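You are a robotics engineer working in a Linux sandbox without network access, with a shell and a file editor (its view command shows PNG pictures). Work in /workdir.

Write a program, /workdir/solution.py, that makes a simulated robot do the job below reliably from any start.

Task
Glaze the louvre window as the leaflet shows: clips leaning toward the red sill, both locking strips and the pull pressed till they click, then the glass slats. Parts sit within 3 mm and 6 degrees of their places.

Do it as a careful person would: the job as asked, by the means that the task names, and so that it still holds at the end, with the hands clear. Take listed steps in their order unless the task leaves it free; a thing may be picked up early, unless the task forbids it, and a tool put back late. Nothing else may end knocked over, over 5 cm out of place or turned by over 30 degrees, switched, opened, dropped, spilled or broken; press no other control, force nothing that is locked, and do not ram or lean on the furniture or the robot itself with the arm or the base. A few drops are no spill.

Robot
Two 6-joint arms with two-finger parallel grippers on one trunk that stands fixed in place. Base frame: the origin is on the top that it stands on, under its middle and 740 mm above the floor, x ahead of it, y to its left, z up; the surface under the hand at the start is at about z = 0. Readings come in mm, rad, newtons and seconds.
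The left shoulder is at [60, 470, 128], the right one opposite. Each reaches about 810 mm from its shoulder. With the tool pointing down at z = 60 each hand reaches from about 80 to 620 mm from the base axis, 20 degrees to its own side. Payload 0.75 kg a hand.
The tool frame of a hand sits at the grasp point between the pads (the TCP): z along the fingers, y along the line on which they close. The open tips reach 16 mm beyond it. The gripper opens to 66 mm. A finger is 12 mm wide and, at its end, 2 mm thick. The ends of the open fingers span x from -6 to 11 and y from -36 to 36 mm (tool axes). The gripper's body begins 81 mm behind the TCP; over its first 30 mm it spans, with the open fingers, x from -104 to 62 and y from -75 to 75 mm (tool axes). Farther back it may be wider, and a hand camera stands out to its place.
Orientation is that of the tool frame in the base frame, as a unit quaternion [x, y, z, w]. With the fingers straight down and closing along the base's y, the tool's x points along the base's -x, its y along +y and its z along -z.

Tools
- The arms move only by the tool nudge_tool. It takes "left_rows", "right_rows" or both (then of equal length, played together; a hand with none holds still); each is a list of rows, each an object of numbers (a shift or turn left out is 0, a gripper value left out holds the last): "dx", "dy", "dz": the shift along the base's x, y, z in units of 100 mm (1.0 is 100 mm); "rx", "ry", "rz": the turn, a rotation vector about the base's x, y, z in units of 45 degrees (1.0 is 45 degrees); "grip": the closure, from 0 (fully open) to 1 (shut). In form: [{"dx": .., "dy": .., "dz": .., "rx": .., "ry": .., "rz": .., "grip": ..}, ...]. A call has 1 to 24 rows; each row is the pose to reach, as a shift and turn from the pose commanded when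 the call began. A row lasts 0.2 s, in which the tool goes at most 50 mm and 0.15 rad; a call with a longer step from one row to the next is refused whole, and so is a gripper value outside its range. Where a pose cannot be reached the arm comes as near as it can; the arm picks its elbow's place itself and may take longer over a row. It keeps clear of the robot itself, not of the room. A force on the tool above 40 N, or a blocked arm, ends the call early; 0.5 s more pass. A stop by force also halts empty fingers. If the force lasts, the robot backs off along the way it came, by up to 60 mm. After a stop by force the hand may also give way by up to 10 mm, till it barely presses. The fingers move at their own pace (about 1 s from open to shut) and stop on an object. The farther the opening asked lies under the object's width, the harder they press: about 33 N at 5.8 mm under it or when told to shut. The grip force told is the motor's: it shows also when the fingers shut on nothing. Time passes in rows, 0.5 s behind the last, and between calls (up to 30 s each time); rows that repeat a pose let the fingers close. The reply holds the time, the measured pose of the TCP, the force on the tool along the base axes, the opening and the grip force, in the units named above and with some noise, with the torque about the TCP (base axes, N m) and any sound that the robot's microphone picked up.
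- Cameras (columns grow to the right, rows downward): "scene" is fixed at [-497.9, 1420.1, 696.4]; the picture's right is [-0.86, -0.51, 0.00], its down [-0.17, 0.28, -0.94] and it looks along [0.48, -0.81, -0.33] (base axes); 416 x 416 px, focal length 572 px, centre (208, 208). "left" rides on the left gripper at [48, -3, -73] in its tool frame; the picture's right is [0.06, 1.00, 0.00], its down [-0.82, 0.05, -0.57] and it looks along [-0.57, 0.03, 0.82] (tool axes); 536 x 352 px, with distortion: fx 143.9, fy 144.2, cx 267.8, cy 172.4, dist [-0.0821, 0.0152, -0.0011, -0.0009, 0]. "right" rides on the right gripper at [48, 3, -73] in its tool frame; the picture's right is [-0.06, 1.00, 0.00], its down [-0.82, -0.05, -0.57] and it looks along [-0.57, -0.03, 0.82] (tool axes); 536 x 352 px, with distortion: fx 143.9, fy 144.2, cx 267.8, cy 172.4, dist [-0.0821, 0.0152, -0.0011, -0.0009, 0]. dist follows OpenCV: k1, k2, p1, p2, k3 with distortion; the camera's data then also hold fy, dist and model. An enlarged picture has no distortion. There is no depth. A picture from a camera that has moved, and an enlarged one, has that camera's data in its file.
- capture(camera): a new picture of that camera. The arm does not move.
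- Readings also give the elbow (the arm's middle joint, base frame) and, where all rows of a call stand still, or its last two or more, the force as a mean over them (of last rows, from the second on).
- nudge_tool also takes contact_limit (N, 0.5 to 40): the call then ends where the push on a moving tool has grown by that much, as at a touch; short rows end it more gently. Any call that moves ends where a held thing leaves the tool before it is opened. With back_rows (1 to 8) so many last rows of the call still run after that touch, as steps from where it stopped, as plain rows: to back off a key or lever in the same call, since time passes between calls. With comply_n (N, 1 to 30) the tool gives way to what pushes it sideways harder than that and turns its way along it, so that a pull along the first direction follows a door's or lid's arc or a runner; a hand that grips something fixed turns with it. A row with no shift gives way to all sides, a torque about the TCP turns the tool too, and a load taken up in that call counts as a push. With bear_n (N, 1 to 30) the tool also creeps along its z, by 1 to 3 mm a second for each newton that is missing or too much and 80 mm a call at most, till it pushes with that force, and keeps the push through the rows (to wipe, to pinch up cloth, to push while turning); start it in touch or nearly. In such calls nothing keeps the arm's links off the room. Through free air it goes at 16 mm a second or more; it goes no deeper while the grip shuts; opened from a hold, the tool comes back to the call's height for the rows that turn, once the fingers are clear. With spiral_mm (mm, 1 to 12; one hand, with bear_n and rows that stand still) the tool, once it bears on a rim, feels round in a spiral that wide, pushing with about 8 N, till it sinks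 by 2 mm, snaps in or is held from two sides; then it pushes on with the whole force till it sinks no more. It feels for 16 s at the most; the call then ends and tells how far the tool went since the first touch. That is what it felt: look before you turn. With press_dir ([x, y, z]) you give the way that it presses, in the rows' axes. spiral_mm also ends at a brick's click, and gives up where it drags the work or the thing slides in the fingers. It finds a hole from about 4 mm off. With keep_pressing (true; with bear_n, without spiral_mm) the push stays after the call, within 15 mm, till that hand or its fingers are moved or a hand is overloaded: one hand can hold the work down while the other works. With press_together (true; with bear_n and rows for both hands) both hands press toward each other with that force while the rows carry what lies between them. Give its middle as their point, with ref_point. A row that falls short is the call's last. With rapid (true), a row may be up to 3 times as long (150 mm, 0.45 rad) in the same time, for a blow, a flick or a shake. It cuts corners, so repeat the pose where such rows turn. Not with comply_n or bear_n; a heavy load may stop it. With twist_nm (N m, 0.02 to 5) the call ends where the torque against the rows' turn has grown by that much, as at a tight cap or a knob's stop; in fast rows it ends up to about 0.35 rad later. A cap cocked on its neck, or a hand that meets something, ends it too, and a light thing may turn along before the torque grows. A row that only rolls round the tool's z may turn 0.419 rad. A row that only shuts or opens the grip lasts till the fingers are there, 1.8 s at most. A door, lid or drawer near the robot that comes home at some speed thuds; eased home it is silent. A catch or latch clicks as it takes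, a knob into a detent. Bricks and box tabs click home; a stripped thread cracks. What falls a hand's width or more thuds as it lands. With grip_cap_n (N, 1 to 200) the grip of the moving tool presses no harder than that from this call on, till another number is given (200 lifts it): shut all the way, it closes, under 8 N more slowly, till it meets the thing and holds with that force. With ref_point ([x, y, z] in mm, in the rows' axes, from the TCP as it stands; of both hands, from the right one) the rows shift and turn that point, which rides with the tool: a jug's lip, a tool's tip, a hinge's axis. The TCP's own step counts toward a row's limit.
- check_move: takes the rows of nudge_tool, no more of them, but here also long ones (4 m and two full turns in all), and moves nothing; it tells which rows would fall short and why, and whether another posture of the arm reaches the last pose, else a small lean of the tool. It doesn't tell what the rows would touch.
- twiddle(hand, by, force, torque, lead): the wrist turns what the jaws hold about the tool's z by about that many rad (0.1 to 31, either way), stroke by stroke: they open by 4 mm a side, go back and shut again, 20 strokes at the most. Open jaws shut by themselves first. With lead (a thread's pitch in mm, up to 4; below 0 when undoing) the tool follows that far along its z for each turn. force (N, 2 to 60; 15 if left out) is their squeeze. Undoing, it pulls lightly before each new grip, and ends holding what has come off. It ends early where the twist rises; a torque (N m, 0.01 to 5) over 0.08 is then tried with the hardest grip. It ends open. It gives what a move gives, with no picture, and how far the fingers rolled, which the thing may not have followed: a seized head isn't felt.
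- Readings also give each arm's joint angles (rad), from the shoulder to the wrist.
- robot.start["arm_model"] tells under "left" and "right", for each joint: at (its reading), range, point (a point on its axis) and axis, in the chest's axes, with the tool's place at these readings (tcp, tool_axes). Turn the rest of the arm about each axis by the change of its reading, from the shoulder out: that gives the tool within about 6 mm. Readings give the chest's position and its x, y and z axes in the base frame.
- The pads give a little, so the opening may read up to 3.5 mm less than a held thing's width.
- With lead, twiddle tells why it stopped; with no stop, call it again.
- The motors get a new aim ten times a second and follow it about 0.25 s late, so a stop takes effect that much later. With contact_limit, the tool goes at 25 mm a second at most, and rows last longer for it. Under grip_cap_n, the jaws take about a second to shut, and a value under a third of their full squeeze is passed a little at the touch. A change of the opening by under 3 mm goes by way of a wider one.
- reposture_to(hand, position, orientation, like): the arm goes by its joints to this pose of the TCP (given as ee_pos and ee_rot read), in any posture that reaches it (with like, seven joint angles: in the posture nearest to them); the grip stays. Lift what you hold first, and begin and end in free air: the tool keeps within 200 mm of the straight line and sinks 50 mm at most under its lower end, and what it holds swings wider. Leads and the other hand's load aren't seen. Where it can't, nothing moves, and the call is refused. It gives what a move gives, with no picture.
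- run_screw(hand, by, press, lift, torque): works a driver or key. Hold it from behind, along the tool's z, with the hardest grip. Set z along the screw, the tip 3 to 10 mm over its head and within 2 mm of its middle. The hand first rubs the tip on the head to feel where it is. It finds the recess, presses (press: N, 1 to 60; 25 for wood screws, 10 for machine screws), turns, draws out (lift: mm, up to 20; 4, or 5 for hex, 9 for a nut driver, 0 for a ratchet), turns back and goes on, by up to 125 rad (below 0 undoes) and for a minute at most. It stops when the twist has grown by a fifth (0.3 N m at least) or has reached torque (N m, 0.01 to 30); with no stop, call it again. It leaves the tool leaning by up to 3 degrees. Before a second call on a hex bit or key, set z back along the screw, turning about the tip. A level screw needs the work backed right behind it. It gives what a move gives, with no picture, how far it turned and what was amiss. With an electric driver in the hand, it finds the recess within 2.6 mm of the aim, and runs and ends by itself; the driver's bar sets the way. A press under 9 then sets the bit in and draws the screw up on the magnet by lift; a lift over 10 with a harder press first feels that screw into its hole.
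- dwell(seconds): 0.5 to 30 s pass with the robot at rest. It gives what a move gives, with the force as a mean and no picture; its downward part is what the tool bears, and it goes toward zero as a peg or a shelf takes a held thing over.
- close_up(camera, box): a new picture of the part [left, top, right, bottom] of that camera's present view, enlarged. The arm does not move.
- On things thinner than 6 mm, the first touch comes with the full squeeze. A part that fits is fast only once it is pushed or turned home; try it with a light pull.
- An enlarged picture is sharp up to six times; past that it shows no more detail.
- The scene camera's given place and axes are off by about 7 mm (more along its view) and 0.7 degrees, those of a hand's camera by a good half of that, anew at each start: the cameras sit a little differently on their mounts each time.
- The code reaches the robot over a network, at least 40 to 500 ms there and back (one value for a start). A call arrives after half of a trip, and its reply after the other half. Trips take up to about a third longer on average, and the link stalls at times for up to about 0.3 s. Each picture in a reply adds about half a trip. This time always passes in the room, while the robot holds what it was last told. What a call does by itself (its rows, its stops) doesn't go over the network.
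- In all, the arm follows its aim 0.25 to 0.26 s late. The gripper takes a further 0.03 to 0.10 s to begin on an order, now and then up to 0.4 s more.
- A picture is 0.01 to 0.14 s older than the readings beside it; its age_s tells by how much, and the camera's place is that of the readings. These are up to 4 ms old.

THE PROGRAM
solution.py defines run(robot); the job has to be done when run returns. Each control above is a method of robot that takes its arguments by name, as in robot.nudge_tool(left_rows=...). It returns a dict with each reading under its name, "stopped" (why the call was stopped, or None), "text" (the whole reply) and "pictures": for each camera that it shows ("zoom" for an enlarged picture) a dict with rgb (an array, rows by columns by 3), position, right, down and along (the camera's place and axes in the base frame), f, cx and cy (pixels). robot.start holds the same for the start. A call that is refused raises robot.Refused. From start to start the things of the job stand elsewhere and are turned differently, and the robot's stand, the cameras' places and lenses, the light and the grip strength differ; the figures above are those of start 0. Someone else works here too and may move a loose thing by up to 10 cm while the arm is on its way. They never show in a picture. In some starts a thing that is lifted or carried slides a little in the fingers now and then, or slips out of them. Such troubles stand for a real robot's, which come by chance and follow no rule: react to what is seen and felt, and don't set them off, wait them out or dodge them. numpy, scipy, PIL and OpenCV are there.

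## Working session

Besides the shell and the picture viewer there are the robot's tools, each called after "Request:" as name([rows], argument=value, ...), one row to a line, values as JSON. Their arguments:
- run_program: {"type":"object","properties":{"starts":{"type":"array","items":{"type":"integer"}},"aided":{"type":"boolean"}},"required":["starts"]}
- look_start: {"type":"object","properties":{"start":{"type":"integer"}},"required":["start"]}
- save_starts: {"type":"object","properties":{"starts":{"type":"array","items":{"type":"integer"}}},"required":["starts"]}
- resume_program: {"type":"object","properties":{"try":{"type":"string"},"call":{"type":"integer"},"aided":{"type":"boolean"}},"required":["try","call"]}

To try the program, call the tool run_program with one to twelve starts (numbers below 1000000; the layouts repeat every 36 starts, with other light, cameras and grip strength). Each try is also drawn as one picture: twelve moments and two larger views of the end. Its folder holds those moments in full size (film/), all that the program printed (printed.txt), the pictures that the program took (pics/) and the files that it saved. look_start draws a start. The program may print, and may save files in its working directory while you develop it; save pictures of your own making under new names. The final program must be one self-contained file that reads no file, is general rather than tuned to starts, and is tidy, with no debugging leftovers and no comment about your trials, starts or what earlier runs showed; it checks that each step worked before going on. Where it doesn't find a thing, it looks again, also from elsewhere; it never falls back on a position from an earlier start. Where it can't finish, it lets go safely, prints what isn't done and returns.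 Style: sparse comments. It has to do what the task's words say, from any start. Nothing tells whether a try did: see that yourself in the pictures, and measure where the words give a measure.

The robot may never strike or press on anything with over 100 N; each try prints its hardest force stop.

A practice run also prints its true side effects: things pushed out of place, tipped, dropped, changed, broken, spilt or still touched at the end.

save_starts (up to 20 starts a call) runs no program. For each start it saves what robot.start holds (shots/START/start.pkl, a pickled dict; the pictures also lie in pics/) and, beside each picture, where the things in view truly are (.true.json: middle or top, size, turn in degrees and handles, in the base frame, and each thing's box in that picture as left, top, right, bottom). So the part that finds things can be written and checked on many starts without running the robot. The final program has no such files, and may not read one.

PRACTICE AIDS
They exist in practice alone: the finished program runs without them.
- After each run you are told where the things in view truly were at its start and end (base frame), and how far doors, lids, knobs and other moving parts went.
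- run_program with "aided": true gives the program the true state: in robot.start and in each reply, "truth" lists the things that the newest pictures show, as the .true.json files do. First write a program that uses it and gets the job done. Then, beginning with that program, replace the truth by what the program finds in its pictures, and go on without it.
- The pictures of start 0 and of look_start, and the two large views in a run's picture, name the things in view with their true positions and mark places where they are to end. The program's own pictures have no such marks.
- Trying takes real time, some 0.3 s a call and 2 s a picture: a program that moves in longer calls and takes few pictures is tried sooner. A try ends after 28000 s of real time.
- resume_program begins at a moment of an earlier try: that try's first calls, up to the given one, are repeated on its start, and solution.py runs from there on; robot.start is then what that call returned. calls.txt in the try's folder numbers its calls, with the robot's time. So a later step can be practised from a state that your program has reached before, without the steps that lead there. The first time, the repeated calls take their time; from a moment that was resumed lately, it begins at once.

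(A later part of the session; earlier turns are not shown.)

```bash
cd /workdir; cat src/a_geo.py src/b_shapes.py src/c_kinds.py
```

```text
"""Glazes the louvre window: six clips, two locking strips, the pull, three slats."""
from copy import copy
from functools import lru_cache
from itertools import combinations, product

import cv2
import numpy as np
from scipy.spatial import ConvexHull
from scipy.spatial.transform import Rotation

cv2.setNumThreads(1)
RNG = np.random.default_rng(0)
norm = np.linalg.norm


class Trouble(Exception):
    """A step did not work; it may be tried again."""


# ---------------------------------------------------------------- geometry (mm, rad)

def unit(v):
    v = np.asarray(v, float)
    return v / np.maximum(norm(v, axis=-1, keepdims=True), 1e-12)


def pose(R=np.eye(3), p=(0, 0, 0)):
    R, p = np.asarray(R, float), np.asarray(p, float)
    T = np.zeros(np.broadcast_shapes(R.shape[:-2], p.shape[:-1]) + (4, 4))
    T[..., :3, :3], T[..., :3, 3], T[..., 3, 3] = R, p, 1
    return T


def shift(x=0, y=0, z=0):
    return pose(p=np.stack(np.broadcast_arrays(x, y, z), -1))


def spin(axis, angle):
    T = np.tile(np.eye(4), np.shape(angle) + (1, 1))
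    i, j = (axis + 1) % 3, (axis + 2) % 3
    T[..., i, i] = T[..., j, j] = np.cos(angle)
    T[..., j, i] = np.sin(angle)
    T[..., i, j] = -T[..., j, i]
    return T


def rx(degrees):
    return spin(0, np.radians(degrees))


def ry(degrees):
    return spin(1, np.radians(degrees))


def rz(degrees):
    return spin(2, np.radians(degrees))


def inv(T):
    R = np.swapaxes(T[..., :3, :3], -1, -2)
    return pose(R, -(R @ T[..., :3, 3:])[..., 0])


def apply(T, points):
    points = np.asarray(points, float)
    offset = T[..., :3, 3] if points.ndim == 1 else T[..., None, :3, 3]
    return points @ np.swapaxes(T[..., :3, :3], -1, -2) + offset


def twist(x):
    x = np.array(x, float)
    R = Rotation.from_rotvec(x[..., 3:].reshape(-1, 3)).as_matrix()
    return pose(R.reshape(x.shape[:-1] + (3, 3)), x[..., :3])


def untwist(T):
    w = Rotation.from_matrix(T[..., :3, :3].reshape(-1, 3, 3)).as_rotvec()
    return np.concatenate([T[..., :3, 3], w.reshape(T.shape[:-2] + (3,))], -1)


def adjoint(T, cov):
    """A pose's covariance, restated in the axes that T is given in."""
    R = T[:3, :3]
    A = np.block([[R, np.cross(T[:3, 3], R.T).T], [np.zeros((3, 3)), R]])
    return A @ cov @ A.T


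def angle(A, B):
    trace = (A[..., :3, :3] * B[..., :3, :3]).sum((-1, -2))
    return np.degrees(np.arccos(np.clip((trace - 1) / 2, -1, 1)))


def axes_along(z):
    z = unit(z)
    x = unit(np.cross(np.where(abs(z[..., :1]) < .9, [1, 0, 0], [0, 1, 0]), z))
    return pose(np.stack([x, np.cross(z, x), z], -1))


def spread(mm, degrees):
    """Standard deviations of a pose: three shifts, three turns."""
    return np.r_[np.ones(3) * mm, np.ones(3) * np.radians(degrees)]


DOWN = ry(180)

# ---------------------------------------------------------------- arm kinematics

LINKS = np.array([(0, 0, 0), (0, 0, 0), (59.55, 0, 300), (0, 0, 200), (0, 0, 100), (0, 0, 0)])
AXES = (2, 1, 1, 2, 1, 2)
WRIST_TO_TCP = 199.8
LOWEST = np.array([-2.6, -1.3, .42, -2.95, .2, -2.97])
HIGHEST = np.array([2.6, 1.16, 2.95, 2.95, 2.12, 2.97])
MASSES = ((1, .79, (20, 0, 210)), (2, .32, (0, 0, 105)), (3, .41, (0, 0, 55)),
          (4, .12, (0, 0, 45)), (5, .75, (-12, 0, 110)))


def shoulder(side):
    return np.array([60., 470 * side, 128])


def chain(side, q):
    """Frames of the six joints and of the tool."""
    T, frames = pose(p=shoulder(side)), []
    for k in range(6):
        joint = spin(AXES[k], q[..., k])
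        joint[..., :3, 3] = LINKS[k]
        T = T @ joint
        frames.append(T)
    return np.stack(frames + [T @ shift(z=WRIST_TO_TCP)], -3)


def forward(side, q):
    return chain(side, q)[..., 6, :, :]


def inverse(side, T):
    w = T[..., :3, 3] - WRIST_TO_TCP * T[..., :3, 2] - shoulder(side)
    upper, lower, kink = np.hypot(59.55, 300), 300, np.arctan2(59.55, 300)
    bend = np.arccos(np.clip(((w * w).sum(-1) - upper ** 2 - lower ** 2) / (2 * upper * lower), -1, 1))
    q1 = np.arctan2(w[..., 1], w[..., 0])
    q2 = (np.arctan2(np.hypot(w[..., 0], w[..., 1]), w[..., 2]) - kink
          - np.arctan2(lower * np.sin(bend), upper + lower * np.cos(bend)))
    q3 = bend + kink
    M = np.swapaxes(spin(2, q1) @ spin(1, q2 + q3), -1, -2)[..., :3, :3] @ T[..., :3, :3]
    return np.stack([q1, q2, q3, np.arctan2(M[..., 1, 2], M[..., 0, 2]),
                     np.arccos(np.clip(M[..., 2, 2], -1, 1)), np.arctan2(M[..., 2, 1], -M[..., 2, 0])], -1)


def slack(q):
    """Least distance of a posture from the joint limits."""
    return np.minimum(q - LOWEST, HIGHEST - q).min(-1)


def jacobian(side, q):
    F = chain(side, q)
    axes = np.array([F[k, :3, AXES[k]] for k in range(6)])
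    return np.c_[np.cross(axes, F[6, :3, 3] - F[:6, :3, 3]), axes].T


def gravity(side, q, load=0.):
    """Torque (N m) of the arm's weight and its load about each joint."""
    F, torque = chain(side, q), np.zeros(q.shape)
    for link, mass, centre in MASSES + ((6, load, (0, 0, 35)),):
        at = apply(F[..., link, :, :], centre)
        for k in range(1, min(link, 5) + 1):
            arm, axis = at - F[..., k, :3, 3], F[..., k, :3, AXES[k]]
            torque[..., k] += 9.81e-3 * mass * (arm[..., 0] * axis[..., 1] - arm[..., 1] * axis[..., 0])
    return torque


# ---------------------------------------------------------------- shapes

def box(x, y, z, T=np.eye(4)):
    return apply(T, list(product(x, y, z)))


def lathe(profile, sides=20):
    """Convex body of revolution about z from (radius, height) pairs."""
    a = np.arange(sides) * 2 * np.pi / sides
    return np.concatenate([np.c_[r * np.cos(a), r * np.sin(a), np.full(sides, z)] for r, z in profile])


class Solid:
    """A union of convex pieces; with a step, also sample points along its edges."""

    def __init__(self, pieces, step=None, marks=()):
        self.pieces = [np.asarray(p, float) for p in pieces]
        hulls = [ConvexHull(p) for p in self.pieces]
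        faces = [np.unique(h.equations.round(4), axis=0) for h in hulls]
        self.planes = np.array([np.resize(f, (max(map(len, faces)), 4)) for f in faces])
        self.corners = np.concatenate(self.pieces)
        self.low, self.high = self.corners.min(0), self.corners.max(0)
        self.middle, self.radius = (self.low + self.high) / 2, norm(self.high - self.low) / 2
        if step:
            edges = [(*h.points[np.intersect1d(h.simplices[i], h.simplices[j])], *h.equations[[i, j], :3])
                     for h in hulls for i, row in enumerate(h.neighbors) for j in row
                     if i < j and h.equations[i, :3] @ h.equations[j, :3] < .999]
            samples = self.sample(edges, step)
            at, _, one, two = samples
            dot = (one * two).sum(1, keepdims=True)
            probes = (one + two, one * 1.5 - two * (.5 + dot), two * 1.5 - one * (.5 + dot))
            samples = samples[:, np.all([self.distance(at + .1 * unit(p)) > 0 for p in probes], 0)]
            self.sharp = (samples[2] * samples[3]).sum(1) < .8
            if len(marks):
                samples = np.concatenate([samples, self.sample(marks, step / 3)], 1)
                self.sharp = np.r_[self.sharp, np.ones(samples.shape[1] - len(self.sharp), bool)]
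            self.at, self.tangent, *self.normals = samples

    @staticmethod
    def sample(edges, step):
        rows = []
        for a, b, one, two in edges:
            n = max(1, round(norm(b - a) / step))
            rows += [(a + (b - a) * (k + .5) / n, unit(b - a), one, two) for k in range(n)]
        return np.swapaxes(np.array(rows, float), 0, 1)

    def heights(self, points):
        flat = self.planes.reshape(-1, 4)
        return (flat[:, :3] @ points.T + flat[:, 3:]).reshape(self.planes.shape[:2] + (len(points),))

    def distance(self, points):
        return self.heights(points).max(1).min(0)

    def hides(self, points, eye):
        """Which points are hidden from the eye."""
        ray = eye - points
        t = np.clip(((self.middle - points) * ray).sum(1) / (ray * ray).sum(1), 0, 1)
        near = norm(points + t[:, None] * ray - self.middle, axis=1) < self.radius
        a, b = self.heights(points[near]), self.heights(eye[None])
        t = a / (a - b + 1e-12)
        enter, leave = np.where(a > 0, t, 0).max(1), np.where(b > 0, t, 1).min(1)
        near[near] = ((enter < leave) & ~((a > 0) & (b > 0)).any(1)).any(0)
        return near


def outline(points, z):
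    up = np.array([0, 0, 1.])
    points = [np.array([*p, z], float) for p in points]
    return [(a, b, up, up) for a, b in zip(points, points[1:])]


FRAME_TOP = 40
SLOT_Y = (-54, 21, 96)
STRIP_X, STRIP_Y, PEG_Y = 134.4, 6, 120
PULL_HOLE = (0, -123.4)


def make_frame():
    pieces = [box((-156, 156), (-146, -134), (0, 40)), box((-120, 120), (-134, -112), (0, 40)),
              box((-120, 120), (124, 146), (0, 40))]
    circle = np.c_[np.cos(np.arange(13) * np.pi / 6), np.sin(np.arange(13) * np.pi / 6)]
    slot = np.array([(120, -3.2), (126, -3.2), (126, -7.15), (134.3, -7.15), (134.3, 7.15), (126, 7.15),
                     (126, 3.2), (120, 3.2)])
    marks = outline(4.1 * circle + PULL_HOLE, FRAME_TOP)
    for s in (-1, 1):
        pieces.append(box((120 * s, 147.7 * s), (-134, 146), (0, 40)))
        inward = np.array([-s, 0, 0.])
        for y in SLOT_Y:
            lines = outline(slot * (s, 1) + (0, y), FRAME_TOP)
            marks += lines[:2] + lines[5:] if (s, y) == (1, SLOT_Y[1]) else lines  # one slot shows only its neck
            marks += [(*box([120 * s], [y + side], (22, 40)), inward, inward) for side in (-3.2, 3.2)]
        for y in (-PEG_Y, PEG_Y):
            marks += outline(3.2 * circle + (s * STRIP_X, STRIP_Y + y), FRAME_TOP)
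    return Solid(pieces, 4, marks)


def make_clip(s):
    """Origin: foot of the channel, on the back of its web; s = 1 has the groove toward +x."""
    lean = rx(30)
    pieces = [box((0, 2.6), (-7, 7), (0, 64), lean), box((0, 15), (-7, 7), (0, 4), lean),
              box((-5.7, 1.8), (-11, -5), (-2, 18)),
              np.r_[box((-13.8, -5.7), (-14.95, -1.05), (-2.7, 18)), box((-12.6, -6.9), (-13.7, -2.3), (-4,))]]
    for side in (-1, 1):
        pieces.append(np.r_[box((0, 15), (3 * side, 7 * side), (0, 64), lean),
                            box((0, 15), (5.8 * side, 7 * side), (72,), lean)])
    return Solid([p * (s, 1, 1) for p in pieces], 1.5)


FRAME = make_frame()
FRAME_FACE = Solid([p * (1, 1, .01) + (0, 0, .99 * FRAME_TOP) for p in FRAME.pieces[1:]], 4)
TRAY = Solid([box((-100, 100), (-65, 65), (0, 4))]
             + [box((x - 13, x + 13), (39 * s, 55 * s), (4, 24)) for x in (-70, 0, 70) for s in (-1, 1)], 4)
STRIP_RACK = Solid([box((85 * s, 95 * s), (-45, 45), (0, 14)) for s in (-1, 1)] + [box((-85, 85), (-5, 5), (0, 4))], 3)
PULL_RACK = Solid([box((-20, 20), (-20, 20), (0, 12))], 3)
SLAT_RACK = Solid([box((70 * s, 94 * s), (-87, 87), (0, 36)) for s in (-1, 1)], 4)
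BOARD = Solid([box((-210, 210), (0, 4), (0, 297), shift(z=8) @ rx(-30))], 6)
LEAFLET = Solid([np.r_[BOARD.corners, box((-210, 210), (0, 194), (0,))]])


@lru_cache
def hand_solid(width):
    """What the hand hides from a camera, in the tool's frame."""
    finger = [(x, y, z) for x, z, ys in ((-2, 16.5, (-.2, 2)), (9, 16.5, (-.2, 2)), (20, -33, (4, 21)),
                                         (23, -53, (5, 24)), (-27, -53, (6, 24))) for y in ys]
    knuckle = [(x, y, z) for y in (5.5, 26)
               for x, z in ((20, -34), (28, -44), (31, -50), (31, -57), (27, -62), (-27, -62), (-27, -50))]
    carriage = [(x, y, z) for x in (-22, 22) for y, z in ((7, -60), (28, -60), (7, -82), (44, -82))]
    pieces = [(np.array(p) + (0, width / 2, 0)) * (1, s, 1) for p in (finger, knuckle, carriage) for s in (-1, 1)]
    return Solid(pieces + [box((-32, 26), (-75, 75), (-150, -81)), box((-106, -32), (-23, 23), (-135, -90))])


def hand_balls(width):
    """Balls (x, y, z, radius) that fill the hand."""
    balls = []
    for z in (14, 9, 3, -5, -15, -28, -45, -65):
        back = 16 - z
        inner, outer = .094 * back, min(1.5 + .39 * back, 26)
        r = max(2, .6 * (outer - inner))
        for x in np.linspace(max(-1.5 - .355 * back, -26) + r, 8.4 + (.21 if z > -40 else .3) * back - r, 3):
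            balls += [(x, s * (width + inner + outer) / 2, z, r) for s in (-1, 1)]
    balls += [(x, y, -99, 19) for x in (-14, 10) for y in (-58, -29, 0, 29, 58)]
    balls += [(-85, -10, -112, 26), (-85, 10, -112, 26), (-48, 0, -125, 22), (0, -24, -135, 34), (0, 24, -135, 34)]
    return np.array(balls + [(0, 0, -175, 36), (53, 0, -81, 20)])


def clearance(centres, radii, bodies):
    """Least gap between each set of balls and the table or the given (solid, pose) pairs."""
    points = centres.reshape(-1, 3)
    radii = np.broadcast_to(radii, centres.shape[:-1]).ravel()
    gaps = points[:, 2] - radii + 2
    for solid, T in bodies:
        corners = apply(T, solid.corners)
        near = np.flatnonzero(points[:, 2] - radii < corners[:, 2].max() + 30)
        for k in (0, 1):
            at, reach = points[near, k], radii[near] + 30
            near = near[(at > corners[:, k].min() - reach) & (at < corners[:, k].max() + reach)]
        if len(near):
            gaps[near] = np.minimum(gaps[near], solid.distance(apply(inv(T), points[near])) - radii[near])
    return np.minimum(gaps.reshape(centres.shape[:-1]).min(-1), 30)


def ball_gap(a, ra, b, rb):
    squares = (a * a).sum(-1)[..., :, None] + (b * b).sum(-1)[..., None, :] - 2 * a @ np.swapaxes(b, -1, -2)
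    return (np.sqrt(np.maximum(squares, 0)) - ra[:, None] - rb).min((-1, -2))


FOOT = Solid([lathe(((128, 0), (128, 90), (100, 150), (50, 185)), 12), box((-220, 0), (-70, 70), (0, 90))])
POLE = Solid([lathe(((55, 0), (55, 90)), 8), box((-150, 40), (-35, 35), (0, 900))])
FIXTURES = [(FOOT, shift(60, 470)), (FOOT, shift(60, -470)), (POLE, shift())]


# ---------------------------------------------------------------- the parts

PAD = np.array([3.45, 0, 11])


def pinches(closing, centres, width, cost=0., angles=range(0, 360, 15), depth=0):
    """Rows (pose of the part in the tool's frame, width, cost) for pinches along one axis of closing."""
    return [(shift(*PAD) @ shift(z=-depth) @ rz(flip) @ ry(a) @ inv(closing) @ shift(*-np.array(centre, float)), width, cost)
            for centre in centres for a in angles for flip in (0, 180)]


class Kind:
    """A sort of part: its shape, its colour, its symmetries and the ways to hold it."""

    def __init__(self, name, solid, tint, mass, grips, turns, tips, travel):
        self.name, self.solid, self.tint, self.mass, self.turns = name, solid, tint, mass, np.array(turns)
        self.tips, self.travel = np.array(tips, float), travel
        cloud = RNG.uniform(solid.low, solid.high, (12000, 3))
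        cloud = cloud[solid.distance(cloud) < 0]
        self.centre = cloud.mean(0)
        centres = [cloud[0]]
        gaps = norm(cloud - cloud[0], axis=1)
        while gaps.max() > 7 and len(centres) < 45:
            centres.append(cloud[gaps.argmax()])
            gaps = np.minimum(gaps, norm(cloud - centres[-1], axis=1))
        self.balls = np.c_[centres, np.full(len(centres), gaps.max() * .6)]

        def clear(grip, width, _):
            balls = hand_balls(width + 8)
            return (solid.distance(apply(inv(grip), balls[:, :3])) - balls[:, 3]).min() > 1

        self.grips, self.widths, self.costs = map(np.array, zip(*[grip for grip in grips if clear(*grip)]))
        self.views = unit(RNG.normal(size=(300, 3)))
        self.patches, self.areas = [], []
        for axes in axes_along(self.views):
            cells = np.round(cloud @ axes[:3, :2] / (solid.radius / 20)) @ [1, 1000]
            filled = np.sort(np.unique(cells, return_index=True)[1])
            self.patches.append(cloud[np.resize(RNG.permutation(filled), 130)])
            self.areas.append(len(filled))
        self.patches, self.areas = np.float32(self.patches), np.array(self.areas) / np.mean(self.areas)

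    def apart(self, A, B):
        """How far (mm) the part's corners lie apart in two poses, symmetries aside."""
        corners = box(*zip(self.solid.low, self.solid.high))
        return norm(apply(A @ self.turns, corners) - apply(B, corners), axis=-1).max(-1).min()

    def doubt(self, mm, degrees):
        return spread(mm, degrees) * (1, 1, 1, 1, 1, 1 if len(self.turns) < 9 else 1e-3)


def clip_kind(colour, s):
    along = [apply(rx(30), (7.5 * s, 0, height)) for height in (14, 26, 38, 48, 58)]
    grips = (pinches(rx(30) @ rz(90), along[2:4], 15, angles=range(0, 360, 10))
             + pinches(rx(30) @ rz(90), [along[1], along[4]], 15, .5) + pinches(rx(30), along, 14, .8))
    return Kind(colour + ' clip', make_clip(s), colour, .01, grips, [np.eye(4)], [(-8 * s, -8, -4)], 22)


def strip_kind():
    pegs = [lathe(((2, -8), (3, -6), (3, 1)), 12) + (0, y, 0) for y in (-PEG_Y, PEG_Y)]
    grips = (pinches(rz(90), [(0, y, 6) for y in (0, 30, 36)], 21, depth=-2)
             + pinches(rx(90), [(0, y, 6) for y in (0, 24)], 12, .5, (75, 90, 105, 255, 270, 285), 3))
    return Kind('strip', Solid([box((-10.2, 10.2), (-137.7, 137.7), (.3, 11.7))] + pegs, 2.5), 'strip', .1, grips,
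                rz([0, 180]), [(0, y, -8) for y in (-PEG_Y, PEG_Y)], 8)


def pull_kind():
    profile = (((2.4, -9), (3.9, -7), (3.9, 1)), ((9, 0), (9, 3), (6, 6)), ((6, 6), (13, 13), (13, 22), (9, 26)))
    grips = (pinches(np.eye(4), [(0, 0, 17.5)], 26, angles=range(0, 181, 15))
             + pinches(np.eye(4), [(0, 0, -4)], 7.8, 1.5, range(0, 46, 15)))
    return Kind('pull', Solid([lathe(part, 32) for part in profile], 1.5), 'pull', .06, grips,
                rz(np.arange(0, 360, 15)), [(0, 0, -9)], 9)


def slat_kind():
    grips = pinches(np.eye(4), [(0, 0, 27)], 5, angles=range(135, 226, 15))
    return Kind('slat', Solid([box((-116, 116), (-2.5, 2.5), (-45, 45))], 3), 'slat', .26, grips,
                [np.eye(4), rx(180), ry(180), rz(180)], [(x, 0, -45) for x in (-116, 116)], 68)


WHITE, BLACK = clip_kind('white', 1), clip_kind('black', -1)
STRIP, PULL, SLAT = strip_kind(), pull_kind(), slat_kind()

# Where each part ends, in the frame's axes, in the leaflet's order.
PLACES = ([(kind, shift(119.7 * s, y + 8, 22)) for kind, s in ((WHITE, -1), (BLACK, 1)) for y in SLOT_Y]
          + [(STRIP, shift(STRIP_X * s, STRIP_Y, FRAME_TOP)) for s in (-1, 1)]
          + [(PULL, shift(*PULL_HOLE, FRAME_TOP))]
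          + [(SLAT, shift(0, y + 8, 22) @ rx(30) @ shift(z=49)) for y in SLOT_Y[::-1]])
```

```bash
cd /workdir; cat src/d_vision.py
```

```text
# ---------------------------------------------------------------- pictures

def ramp(value, zero, one):
    return np.clip((value - zero) / (one - zero), 0, 1)


# Colour classes, from lightness, blueness and greenness as logarithms relative to the table.
TINTS = {
    'top': lambda light, blue, green: ramp(blue, .35, .48) * ramp(green, .05, .02) * ramp(light, -.35, -.1),
    'red': lambda light, blue, green: ramp(green, -.1, -.2),
    'grey': lambda light, blue, green: ramp(blue, .12, .36) * ramp(green, .09, .05),
    'white': lambda light, blue, green: ramp(blue, .12, .32) * ramp(green, .09, .05) * ramp(light, -.5, -.1),
    'black': lambda light, blue, green: ramp(blue, .12, .36) * ramp(green, .09, .05) * ramp(light, .35, .1),
    'pull': lambda light, blue, green: ramp(green - .3 * blue, .13, .22) * ramp(blue, 0, -.15),
    'slat': lambda light, blue, green: ramp(blue, .15, .3) * ramp(green, .025, .055) * ramp(light, .1, .4),
    'strip': lambda light, blue, green: ramp(blue - 2 * green, 0, .16) * ramp(blue, .34, .22) * ramp(green, -.14, -.08),
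    'tan': lambda light, blue, green: ramp(3 * green - blue, .08, .2) * ramp(blue, -.5, -.35),
    'dark': lambda light, blue, green: ramp(light, .6, -1.2),
}


def lookup(image, uv, outside=0):
    flat = uv.reshape(-1, 2).astype(np.float32)
    grid = np.resize(flat, (len(flat) // 1000 + 1, 1000, 2))
    found = cv2.remap(image, grid, None, cv2.INTER_LINEAR, borderValue=(outside,) * 4)
    return found.reshape((-1,) + image.shape[2:])[:len(flat)].reshape(uv.shape[:-1] + image.shape[2:])


class Shot:
    """An enlarged picture of a hand's camera, with the joint values at that moment."""

    def __init__(self, arm, picture, q):
        self.arm, self.q, self.width = arm, q, arm.width
        self.rgb, self.f = picture['rgb'], float(picture['f'])
        self.centre = np.array([picture['cx'], picture['cy']]) - .5
        self.size = np.array(self.rgb.shape[1::-1])
        self.other = arm.other.q, arm.other.width
        self.cache = {}
        self.place()

    def place(self):
        self.camera = self.arm.tool(self.q) @ self.arm.mount
        self.cache.clear()

    def pixels(self, seen):
        return np.clip(self.centre + self.f * seen[..., :2] / np.maximum(seen[..., 2:], 1e-3), -2e4, 2e4)

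    def project(self, points):
        return self.pixels(apply(inv(self.camera), points))

    def rays(self, uv):
        uv = (np.asarray(uv, float) - self.centre) / self.f
        return unit(np.concatenate([uv, np.ones_like(uv[..., :1])], -1)) @ self.camera[:3, :3].T

    def on_plane(self, uv, z):
        rays = self.rays(uv)
        return self.camera[:3, 3] + rays * (z - self.camera[2, 3]) / np.minimum(rays[..., 2:], -1e-3)

    def silhouette(self, bodies, grow=0):
        mask = np.zeros(self.size[::-1], np.uint8)
        for solid, T in bodies:
            T = inv(self.camera) @ T
            for piece in solid.pieces:
                seen = apply(T, piece)
                front, back = seen[seen[:, 2] > 10], seen[seen[:, 2] <= 10]
                if len(front):
                    cuts = front + (back[:, None] - front) * ((front[:, 2] - 10) / (front[:, 2] - back[:, None, 2]))[..., None]
                    uv = self.pixels(np.r_[front, cuts.reshape(-1, 3)])
                    cv2.fillConvexPoly(mask, cv2.convexHull(np.int32(uv * 8)), 1, shift=3)
        return cv2.dilate(mask, np.ones((2 * grow + 1,) * 2, np.uint8)) > 0

    def free(self):
        """1 where the camera's own hand is not in the way."""
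        if 'free' not in self.cache:
            hand = hand_solid(round(self.width)), self.camera @ inv(self.arm.mount)
            self.cache['free'] = np.float32(~self.silhouette([hand], 2))
        return self.cache['free']

    def other_hand(self):
        return hand_solid(round(self.other[1])), self.arm.other.tool(self.other[0])

    def smooth(self):
        if 'smooth' not in self.cache:
            self.cache['smooth'] = cv2.GaussianBlur(np.float32(self.rgb), (0, 0), .8)
        return self.cache['smooth']

    def tint(self, name):
        if name not in self.cache:
            r, g, b = cv2.split(np.log(self.smooth() + 3) - np.float32(np.log(self.arm.table + 3)))
            self.cache[name] = np.minimum(TINTS[name](g, b - r, g - (r + b) / 2), 1)
        return self.cache[name]


def table_colour(shots):
    pixels = np.concatenate([shot.smooth()[:200:3, ::3].reshape(-1, 3) for shot in shots]) + 3
    tone = np.log(pixels)
    chroma = np.c_[tone[:, 0] - tone[:, 2], 3 * tone[:, 1] - 1.5 * (tone[:, 0] + tone[:, 2])]
    keep = (abs(chroma[:, 0] - .42) < .22) & (abs(pixels[:, 1] - 95) < 60)
    for reach in (.15, .1, .07):
        middle = np.median(chroma[keep], 0)
        keep = (norm(chroma - middle, axis=1) < reach) & (abs(pixels[:, 1] - 95) < 60)
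    red, green = middle[0] / 2, middle[1] / 3
    return np.median(pixels[keep, 1]) * np.exp([red - green, 0, -red - green]) - 3


# ---------------------------------------------------------------- fitting shapes to edges

def edge_samples(solid, T, shot, camera, bodies, outer):
    """Edge points of the solid that the shot shows, their pixels and the edge normals there."""
    eye = apply(inv(T), camera[:3, 3])
    facing = [((eye - solid.at) * n).sum(1) > 0 for n in solid.normals]
    rim = facing[0] != facing[1]
    k = np.flatnonzero(rim if outer else rim | (facing[0] & solid.sharp))
    view = inv(camera) @ T
    seen = apply(view, solid.at[k])
    uv, outward = shot.pixels(seen), unit(solid.normals[0] + solid.normals[1])[k]
    along = unit(shot.pixels(apply(view, solid.at[k] + .1 * solid.tangent[k])) - uv)
    normal = along[:, ::-1] * (1, -1)
    normal *= np.where(((shot.pixels(apply(view, solid.at[k] + .1 * outward)) - uv) * normal).sum(1) < 0, -1, 1)[:, None]
    keep = np.flatnonzero((lookup(shot.free(), uv) > .99) & (seen[:, 2] > 15))
    keep = keep[~solid.hides(solid.at[k[keep]] + .25 * outward[keep], eye)]
    cell = np.c_[uv[keep] // 4, np.arctan2(*normal[keep].T) // 1.6 + 4] @ [1e4, 10, 1]
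    keep = keep[np.unique(cell, return_index=True)[1]]
    if outer:
        beyond = solid.at[k[keep]] + 1.5 * outward[keep]
        keep = keep[~solid.hides(beyond + 400 * unit(beyond - eye), eye)]
    for other, at in bodies + [shot.other_hand()]:
        keep = keep[~other.hides(apply(inv(at) @ T, solid.at[k[keep]] + .3 * outward[keep]), apply(inv(at), camera[:3, 3]))]
    return seen[keep], uv[keep], normal[keep]


def edge_peaks(shot, uv, normal, span, tint):
    """Offsets along each normal of the strongest edges, and their strengths."""
    step = max(.5, span / 20)
    offsets = np.arange(-span - 3 * step, span + 3.1 * step, step)
    line = uv[:, None] + offsets[:, None] * normal[:, None]
    side = (normal[:, ::-1] * (1, -1))[:, None] * max(1.3, step)
    image = shot.tint(tint) if tint else shot.smooth()
    profile = (lookup(image, line - side) + lookup(image, line) + lookup(image, line + side)) / 3
    drop = profile[:, :-4] + profile[:, 1:-3] - profile[:, 3:-1] - profile[:, 4:]
    if tint:
        strength = drop / 1.2
    else:
        strength = norm(drop, axis=2) / (profile[:, 2:-2].mean(2) + 30) * 1.4
    free = lookup(shot.free(), line) > .99
    a, b, c = strength[:, :-2], strength[:, 1:-1], strength[:, 2:]
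    peak = np.where((b >= a) & (b > c) & free[:, :-6] & free[:, 6:], b, 0).clip(0)
    place = offsets[3:-3] + step * .5 * (a - c) / np.minimum(a - 2 * b + c, -1e-6)
    best = np.argsort(-peak, 1)[:, :4]
    peak = np.take_along_axis(peak, best, 1)
    return np.where(peak > 0, np.take_along_axis(place, best, 1), 0), peak ** 2 / (peak ** 2 + .3 ** 2)


def fit(solid, T, shots, prior, pivot=None, loose=None, tint=None, bodies=(), starts=40):
    """Fit a solid's pose to the edges in the shots.

    prior holds the deviations (or the covariance) of the pose in the axes of pivot; loose those of
    the cameras. Returns the pose, the share of its edges that were found, and its covariance.
    """
    pivot = T @ shift(*solid.middle) if pivot is None else pivot
    n = 6 + (0 if loose is None else 6 * len(shots))
    cov = np.diag(np.resize(np.ones(6) if loose is None else loose, n) ** 2)
    cov[:6, :6] = np.diag(prior ** 2) if prior.ndim == 1 else prior
    stiff, root, x, scale = np.linalg.inv(cov), np.linalg.cholesky(cov), np.zeros(n), 1.
    coarse, fine = bool(tint), 0
    while fine < 2:
        moved = pivot @ twist(x[:6])
        rows = []
        for i, shot in enumerate(shots):
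            camera = shot.camera if loose is None else shot.camera @ twist(x[6 + 6 * i:][:6])
            seen, uv, normal = edge_samples(solid, moved @ inv(pivot) @ T, shot, camera, list(bodies), coarse)
            slope = np.c_[normal, -(normal * seen[:, :2]).sum(1) / seen[:, 2]] * shot.f / seen[:, 2:]
            view = inv(moved) @ camera
            J, local = np.zeros((len(uv), n)), slope @ view[:3, :3].T
            J[:, :6] = np.c_[slope @ (camera[:3, :3].T @ pivot[:3, :3]), np.cross(apply(view, seen), local)]
            if loose is not None:
                J[:, 6 + 6 * i:12 + 6 * i] = -np.c_[slope, np.cross(seen, slope)]
            rows.append((shot, uv, normal, J))
        J = np.concatenate([row[3] for row in rows])
        if len(J) < 12:
            return T, 0., cov[:6, :6]
        reach = 2.5 * scale * np.percentile(norm(J @ root, axis=1), 80)
        span = float(np.clip(reach, 3, 60))
        peaks = [edge_peaks(shot, uv, normal, span, tint if coarse else None) for shot, uv, normal, _ in rows if len(uv)]
        place, strength = (np.concatenate(p).astype(np.float32) for p in zip(*peaks))
        k = slice(None, None, 1 + len(J) // 300 if span > 3 else 1)
        J, place, strength = J[k], place[k], strength[k]
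        steps = RNG.normal(size=(starts if span > 3 else 1, n)) @ root.T * scale * span / max(reach, 3)
        steps[0] = 0
        products = (J[:, :, None] * J[:, None]).reshape(len(J), -1)
        for sigma in np.geomspace(span / 3.5, max(.55, span / 14), 7):
            miss = place - np.float32(steps @ J.T)[..., None]
            vote = strength * np.exp(np.maximum(miss * miss * np.float32(-.5 / sigma ** 2), -30))
            total = vote.sum(2)
            weight = .3 / (total + .3) / sigma ** 2
            info = ((total * weight) @ products).reshape(-1, n, n) + stiff
            score = .3 * np.log(total + .3).sum(1) - .5 * ((x + steps) @ stiff * (x + steps)).sum(1)
            pull = ((vote * miss).sum(2) * weight) @ J - (x + steps) @ stiff
            steps = steps + np.linalg.solve(info, pull[..., None])[..., 0]
        best = score.argmax()
        x = x + steps[best]
        fine += span == 3 and not coarse
        scale *= .35
        coarse = coarse and span > 16
    miss = place - (J @ steps[best])[:, None]
    quality = ((abs(miss) < 1) & (strength > .12)).any(1).mean()
    return pivot @ twist(x[:6]) @ inv(pivot) @ T, quality, np.linalg.inv((info[best] - stiff) / 4 + stiff)[:6, :6]


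# ---------------------------------------------------------------- maps of the table

class Chart:
    """A level grid over part of the table."""

    def __init__(self, x, y, cell):
        self.cell = cell
        self.xy = np.stack(np.meshgrid(np.arange(*x, cell), np.arange(*y, cell)), -1).astype(float)

    def of(self, shots, tint, z, hidden=None):
        """Each shot's colour class at this height, and where that shot sees the grid."""
        points = np.dstack([self.xy, np.full(self.xy.shape[:2], z)])
        values, weights = [], []
        for shot in shots:
            uv = shot.project(points.reshape(-1, 3)).reshape(self.xy.shape)
            free = shot.free() * ~hidden(shot) if hidden else shot.free()
            values.append(lookup(shot.tint(tint), uv))
            weights.append(lookup(free, uv) * (unit(shot.camera[:3, 3] - points)[..., 2] > .45))
        return np.array(values), np.array(weights, np.float32)

    def match(self, layers, reach, yaws):
        """Scores [yaw, row, column] of (image, pattern) layers; a pattern is a function of x and y."""
        n = int(reach / self.cell)
        x, y = np.meshgrid(*[np.arange(-n, n + 1) * self.cell] * 2)
        scores = []
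        for a in np.radians(yaws):
            u, v = x * np.cos(a) + y * np.sin(a), y * np.cos(a) - x * np.sin(a)
            scores.append(sum(cv2.filter2D(np.float32(image), -1, np.float32(pattern(u, v)), borderType=cv2.BORDER_CONSTANT)
                              for image, pattern in layers))
        return np.array(scores)

    def best(self, scores, yaws):
        k, row, column = np.unravel_index(scores.argmax(), scores.shape)
        return scores.max(), shift(*self.xy[row, column]) @ rz(yaws[k])


def share(mask):
    return mask / max(mask.sum(), 1)


def spot_frame(shots, yaws=np.arange(0, 360, 6)):
    """Score and rough pose of the frame, from its grey top and its red sill."""
    def top(x, y):
        edge = np.maximum(abs(x) - 134, abs(y - 6) - 129)
        return share(abs(edge) < 13) - .5 * share(abs(edge - 38) < 10) - .5 * share(abs(edge + 45) < 20)

    def sill(x, y):
        return .8 * share((abs(x) < 150) & (abs(y + 142) < 10))

    chart, layers = Chart((-60, 760), (-500, 560), 6), []
    for tint, pattern in (('top', top), ('red', sill)):
        values, weights = chart.of(shots, tint, FRAME_TOP)
        mean = (values * weights).sum(0) / np.maximum(weights.sum(0), 1)
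        layers.append((cv2.GaussianBlur(mean, (0, 0), 1), pattern))
    return chart.best(chart.match(layers, 250, yaws), yaws)


def find_mount(arm, shots):
    """Where the camera truly sits, from the outline of the open fingers."""
    tip = [(x, y, 16) for x in (-1.5, 8.4) for y in (0, .8)]
    cuts = [[(x, y, z) for x in (-1.5 - .351 * (16 - z), 8.4 + .212 * (16 - z))
             for y in (.094 * (16 - z), .8 + .402 * (16 - z))] for z in (-18, -40)]
    pieces = [(np.array(p) + (0, shots[0].width / 2, 0)) * (1, s, 1) for p in (tip + cuts[0], cuts[0] + cuts[1])
              for s in (-1, 1)]
    fingers = Solid(pieces, 1.5)
    near = fingers.at[:, 2] > -17
    fingers.at, fingers.tangent, fingers.sharp = fingers.at[near], fingers.tangent[near], np.zeros(near.sum(), bool)
    fingers.normals = [n[near] for n in fingers.normals]
    mean = copy(shots[0])
    mean.rgb = np.exp(np.mean([np.log(shot.rgb + 20.) for shot in shots], 0)) - 20
    mean.camera = shift(z=-2000) @ arm.given_mount
    mean.cache = {'free': np.ones(mean.size[::-1], np.float32)}
    T, quality, _ = fit(fingers, shift(z=-2000), [mean], spread((5, 4, 6), .15), mean.camera, tint='dark', starts=200)
    return inv(T) @ mean.camera, quality


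def seek(kind, shots, guesses, bodies, step=(4, 9)):
    """Pose of a part, from guesses moved till its silhouette covers its colour; then by its edges."""
    tint = 'grey' if kind in (WHITE, BLACK) else kind.tint
    alike = [body for body in bodies if body[0] not in (TRAY, STRIP_RACK, PULL_RACK, SLAT_RACK)]
    maps = []
    for shot in shots:
        image = 2 * shot.tint(tint) - 1
        maps.append(np.where(shot.silhouette(alike + [shot.other_hand()], 1), np.minimum(image, 0) / 2, image) * shot.free())
    centre = shift(*kind.centre)

    def cover(T, blur):
        total = 0
        for shot, image in zip(shots, maps):
            view = np.float32(inv(shot.camera) @ T)
            k = (unit(apply(inv(view @ centre), np.zeros(3))) @ kind.views.T).argmax(-1)
            sigma = blur * shot.f / max(np.median(view[..., 2, 3]), 50)
            found = lookup(cv2.GaussianBlur(image, (0, 0), sigma), shot.pixels(apply(view, kind.patches[k])))
            total = total + found.mean(-1) * kind.areas[k]
        return total / len(shots)

    T = guesses[np.argsort(-cover(guesses, 3))[:60]]
    for scale in np.geomspace(1, .15, 12):
        steps = RNG.normal(size=(len(T), 16, 6)) * spread(*step) * scale * RNG.random((len(T), 16, 1))
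        steps[:, 0] = 0
        tries = T[:, None] @ centre @ twist(steps) @ inv(centre)
        scores = cover(tries, .5 + 2 * scale)
        T, scores = tries[np.arange(len(T)), scores.argmax(1)], scores.max(1)
    results, tried = [], []
    for k in np.argsort(-scores):
        if len(tried) < 5 and scores[k] > scores.max() - .25 and all(kind.apart(T[k], other) > 9 for other in tried):
            tried.append(T[k])
            found, quality, _ = fit(kind.solid, T[k], shots, kind.doubt(2, 4), loose=spread(1.2, .25), bodies=bodies)
            results.append((quality + cover(found[None], .5)[0] / 2, quality, found))
    return max(results, key=lambda result: result[0])[:0:-1]
```

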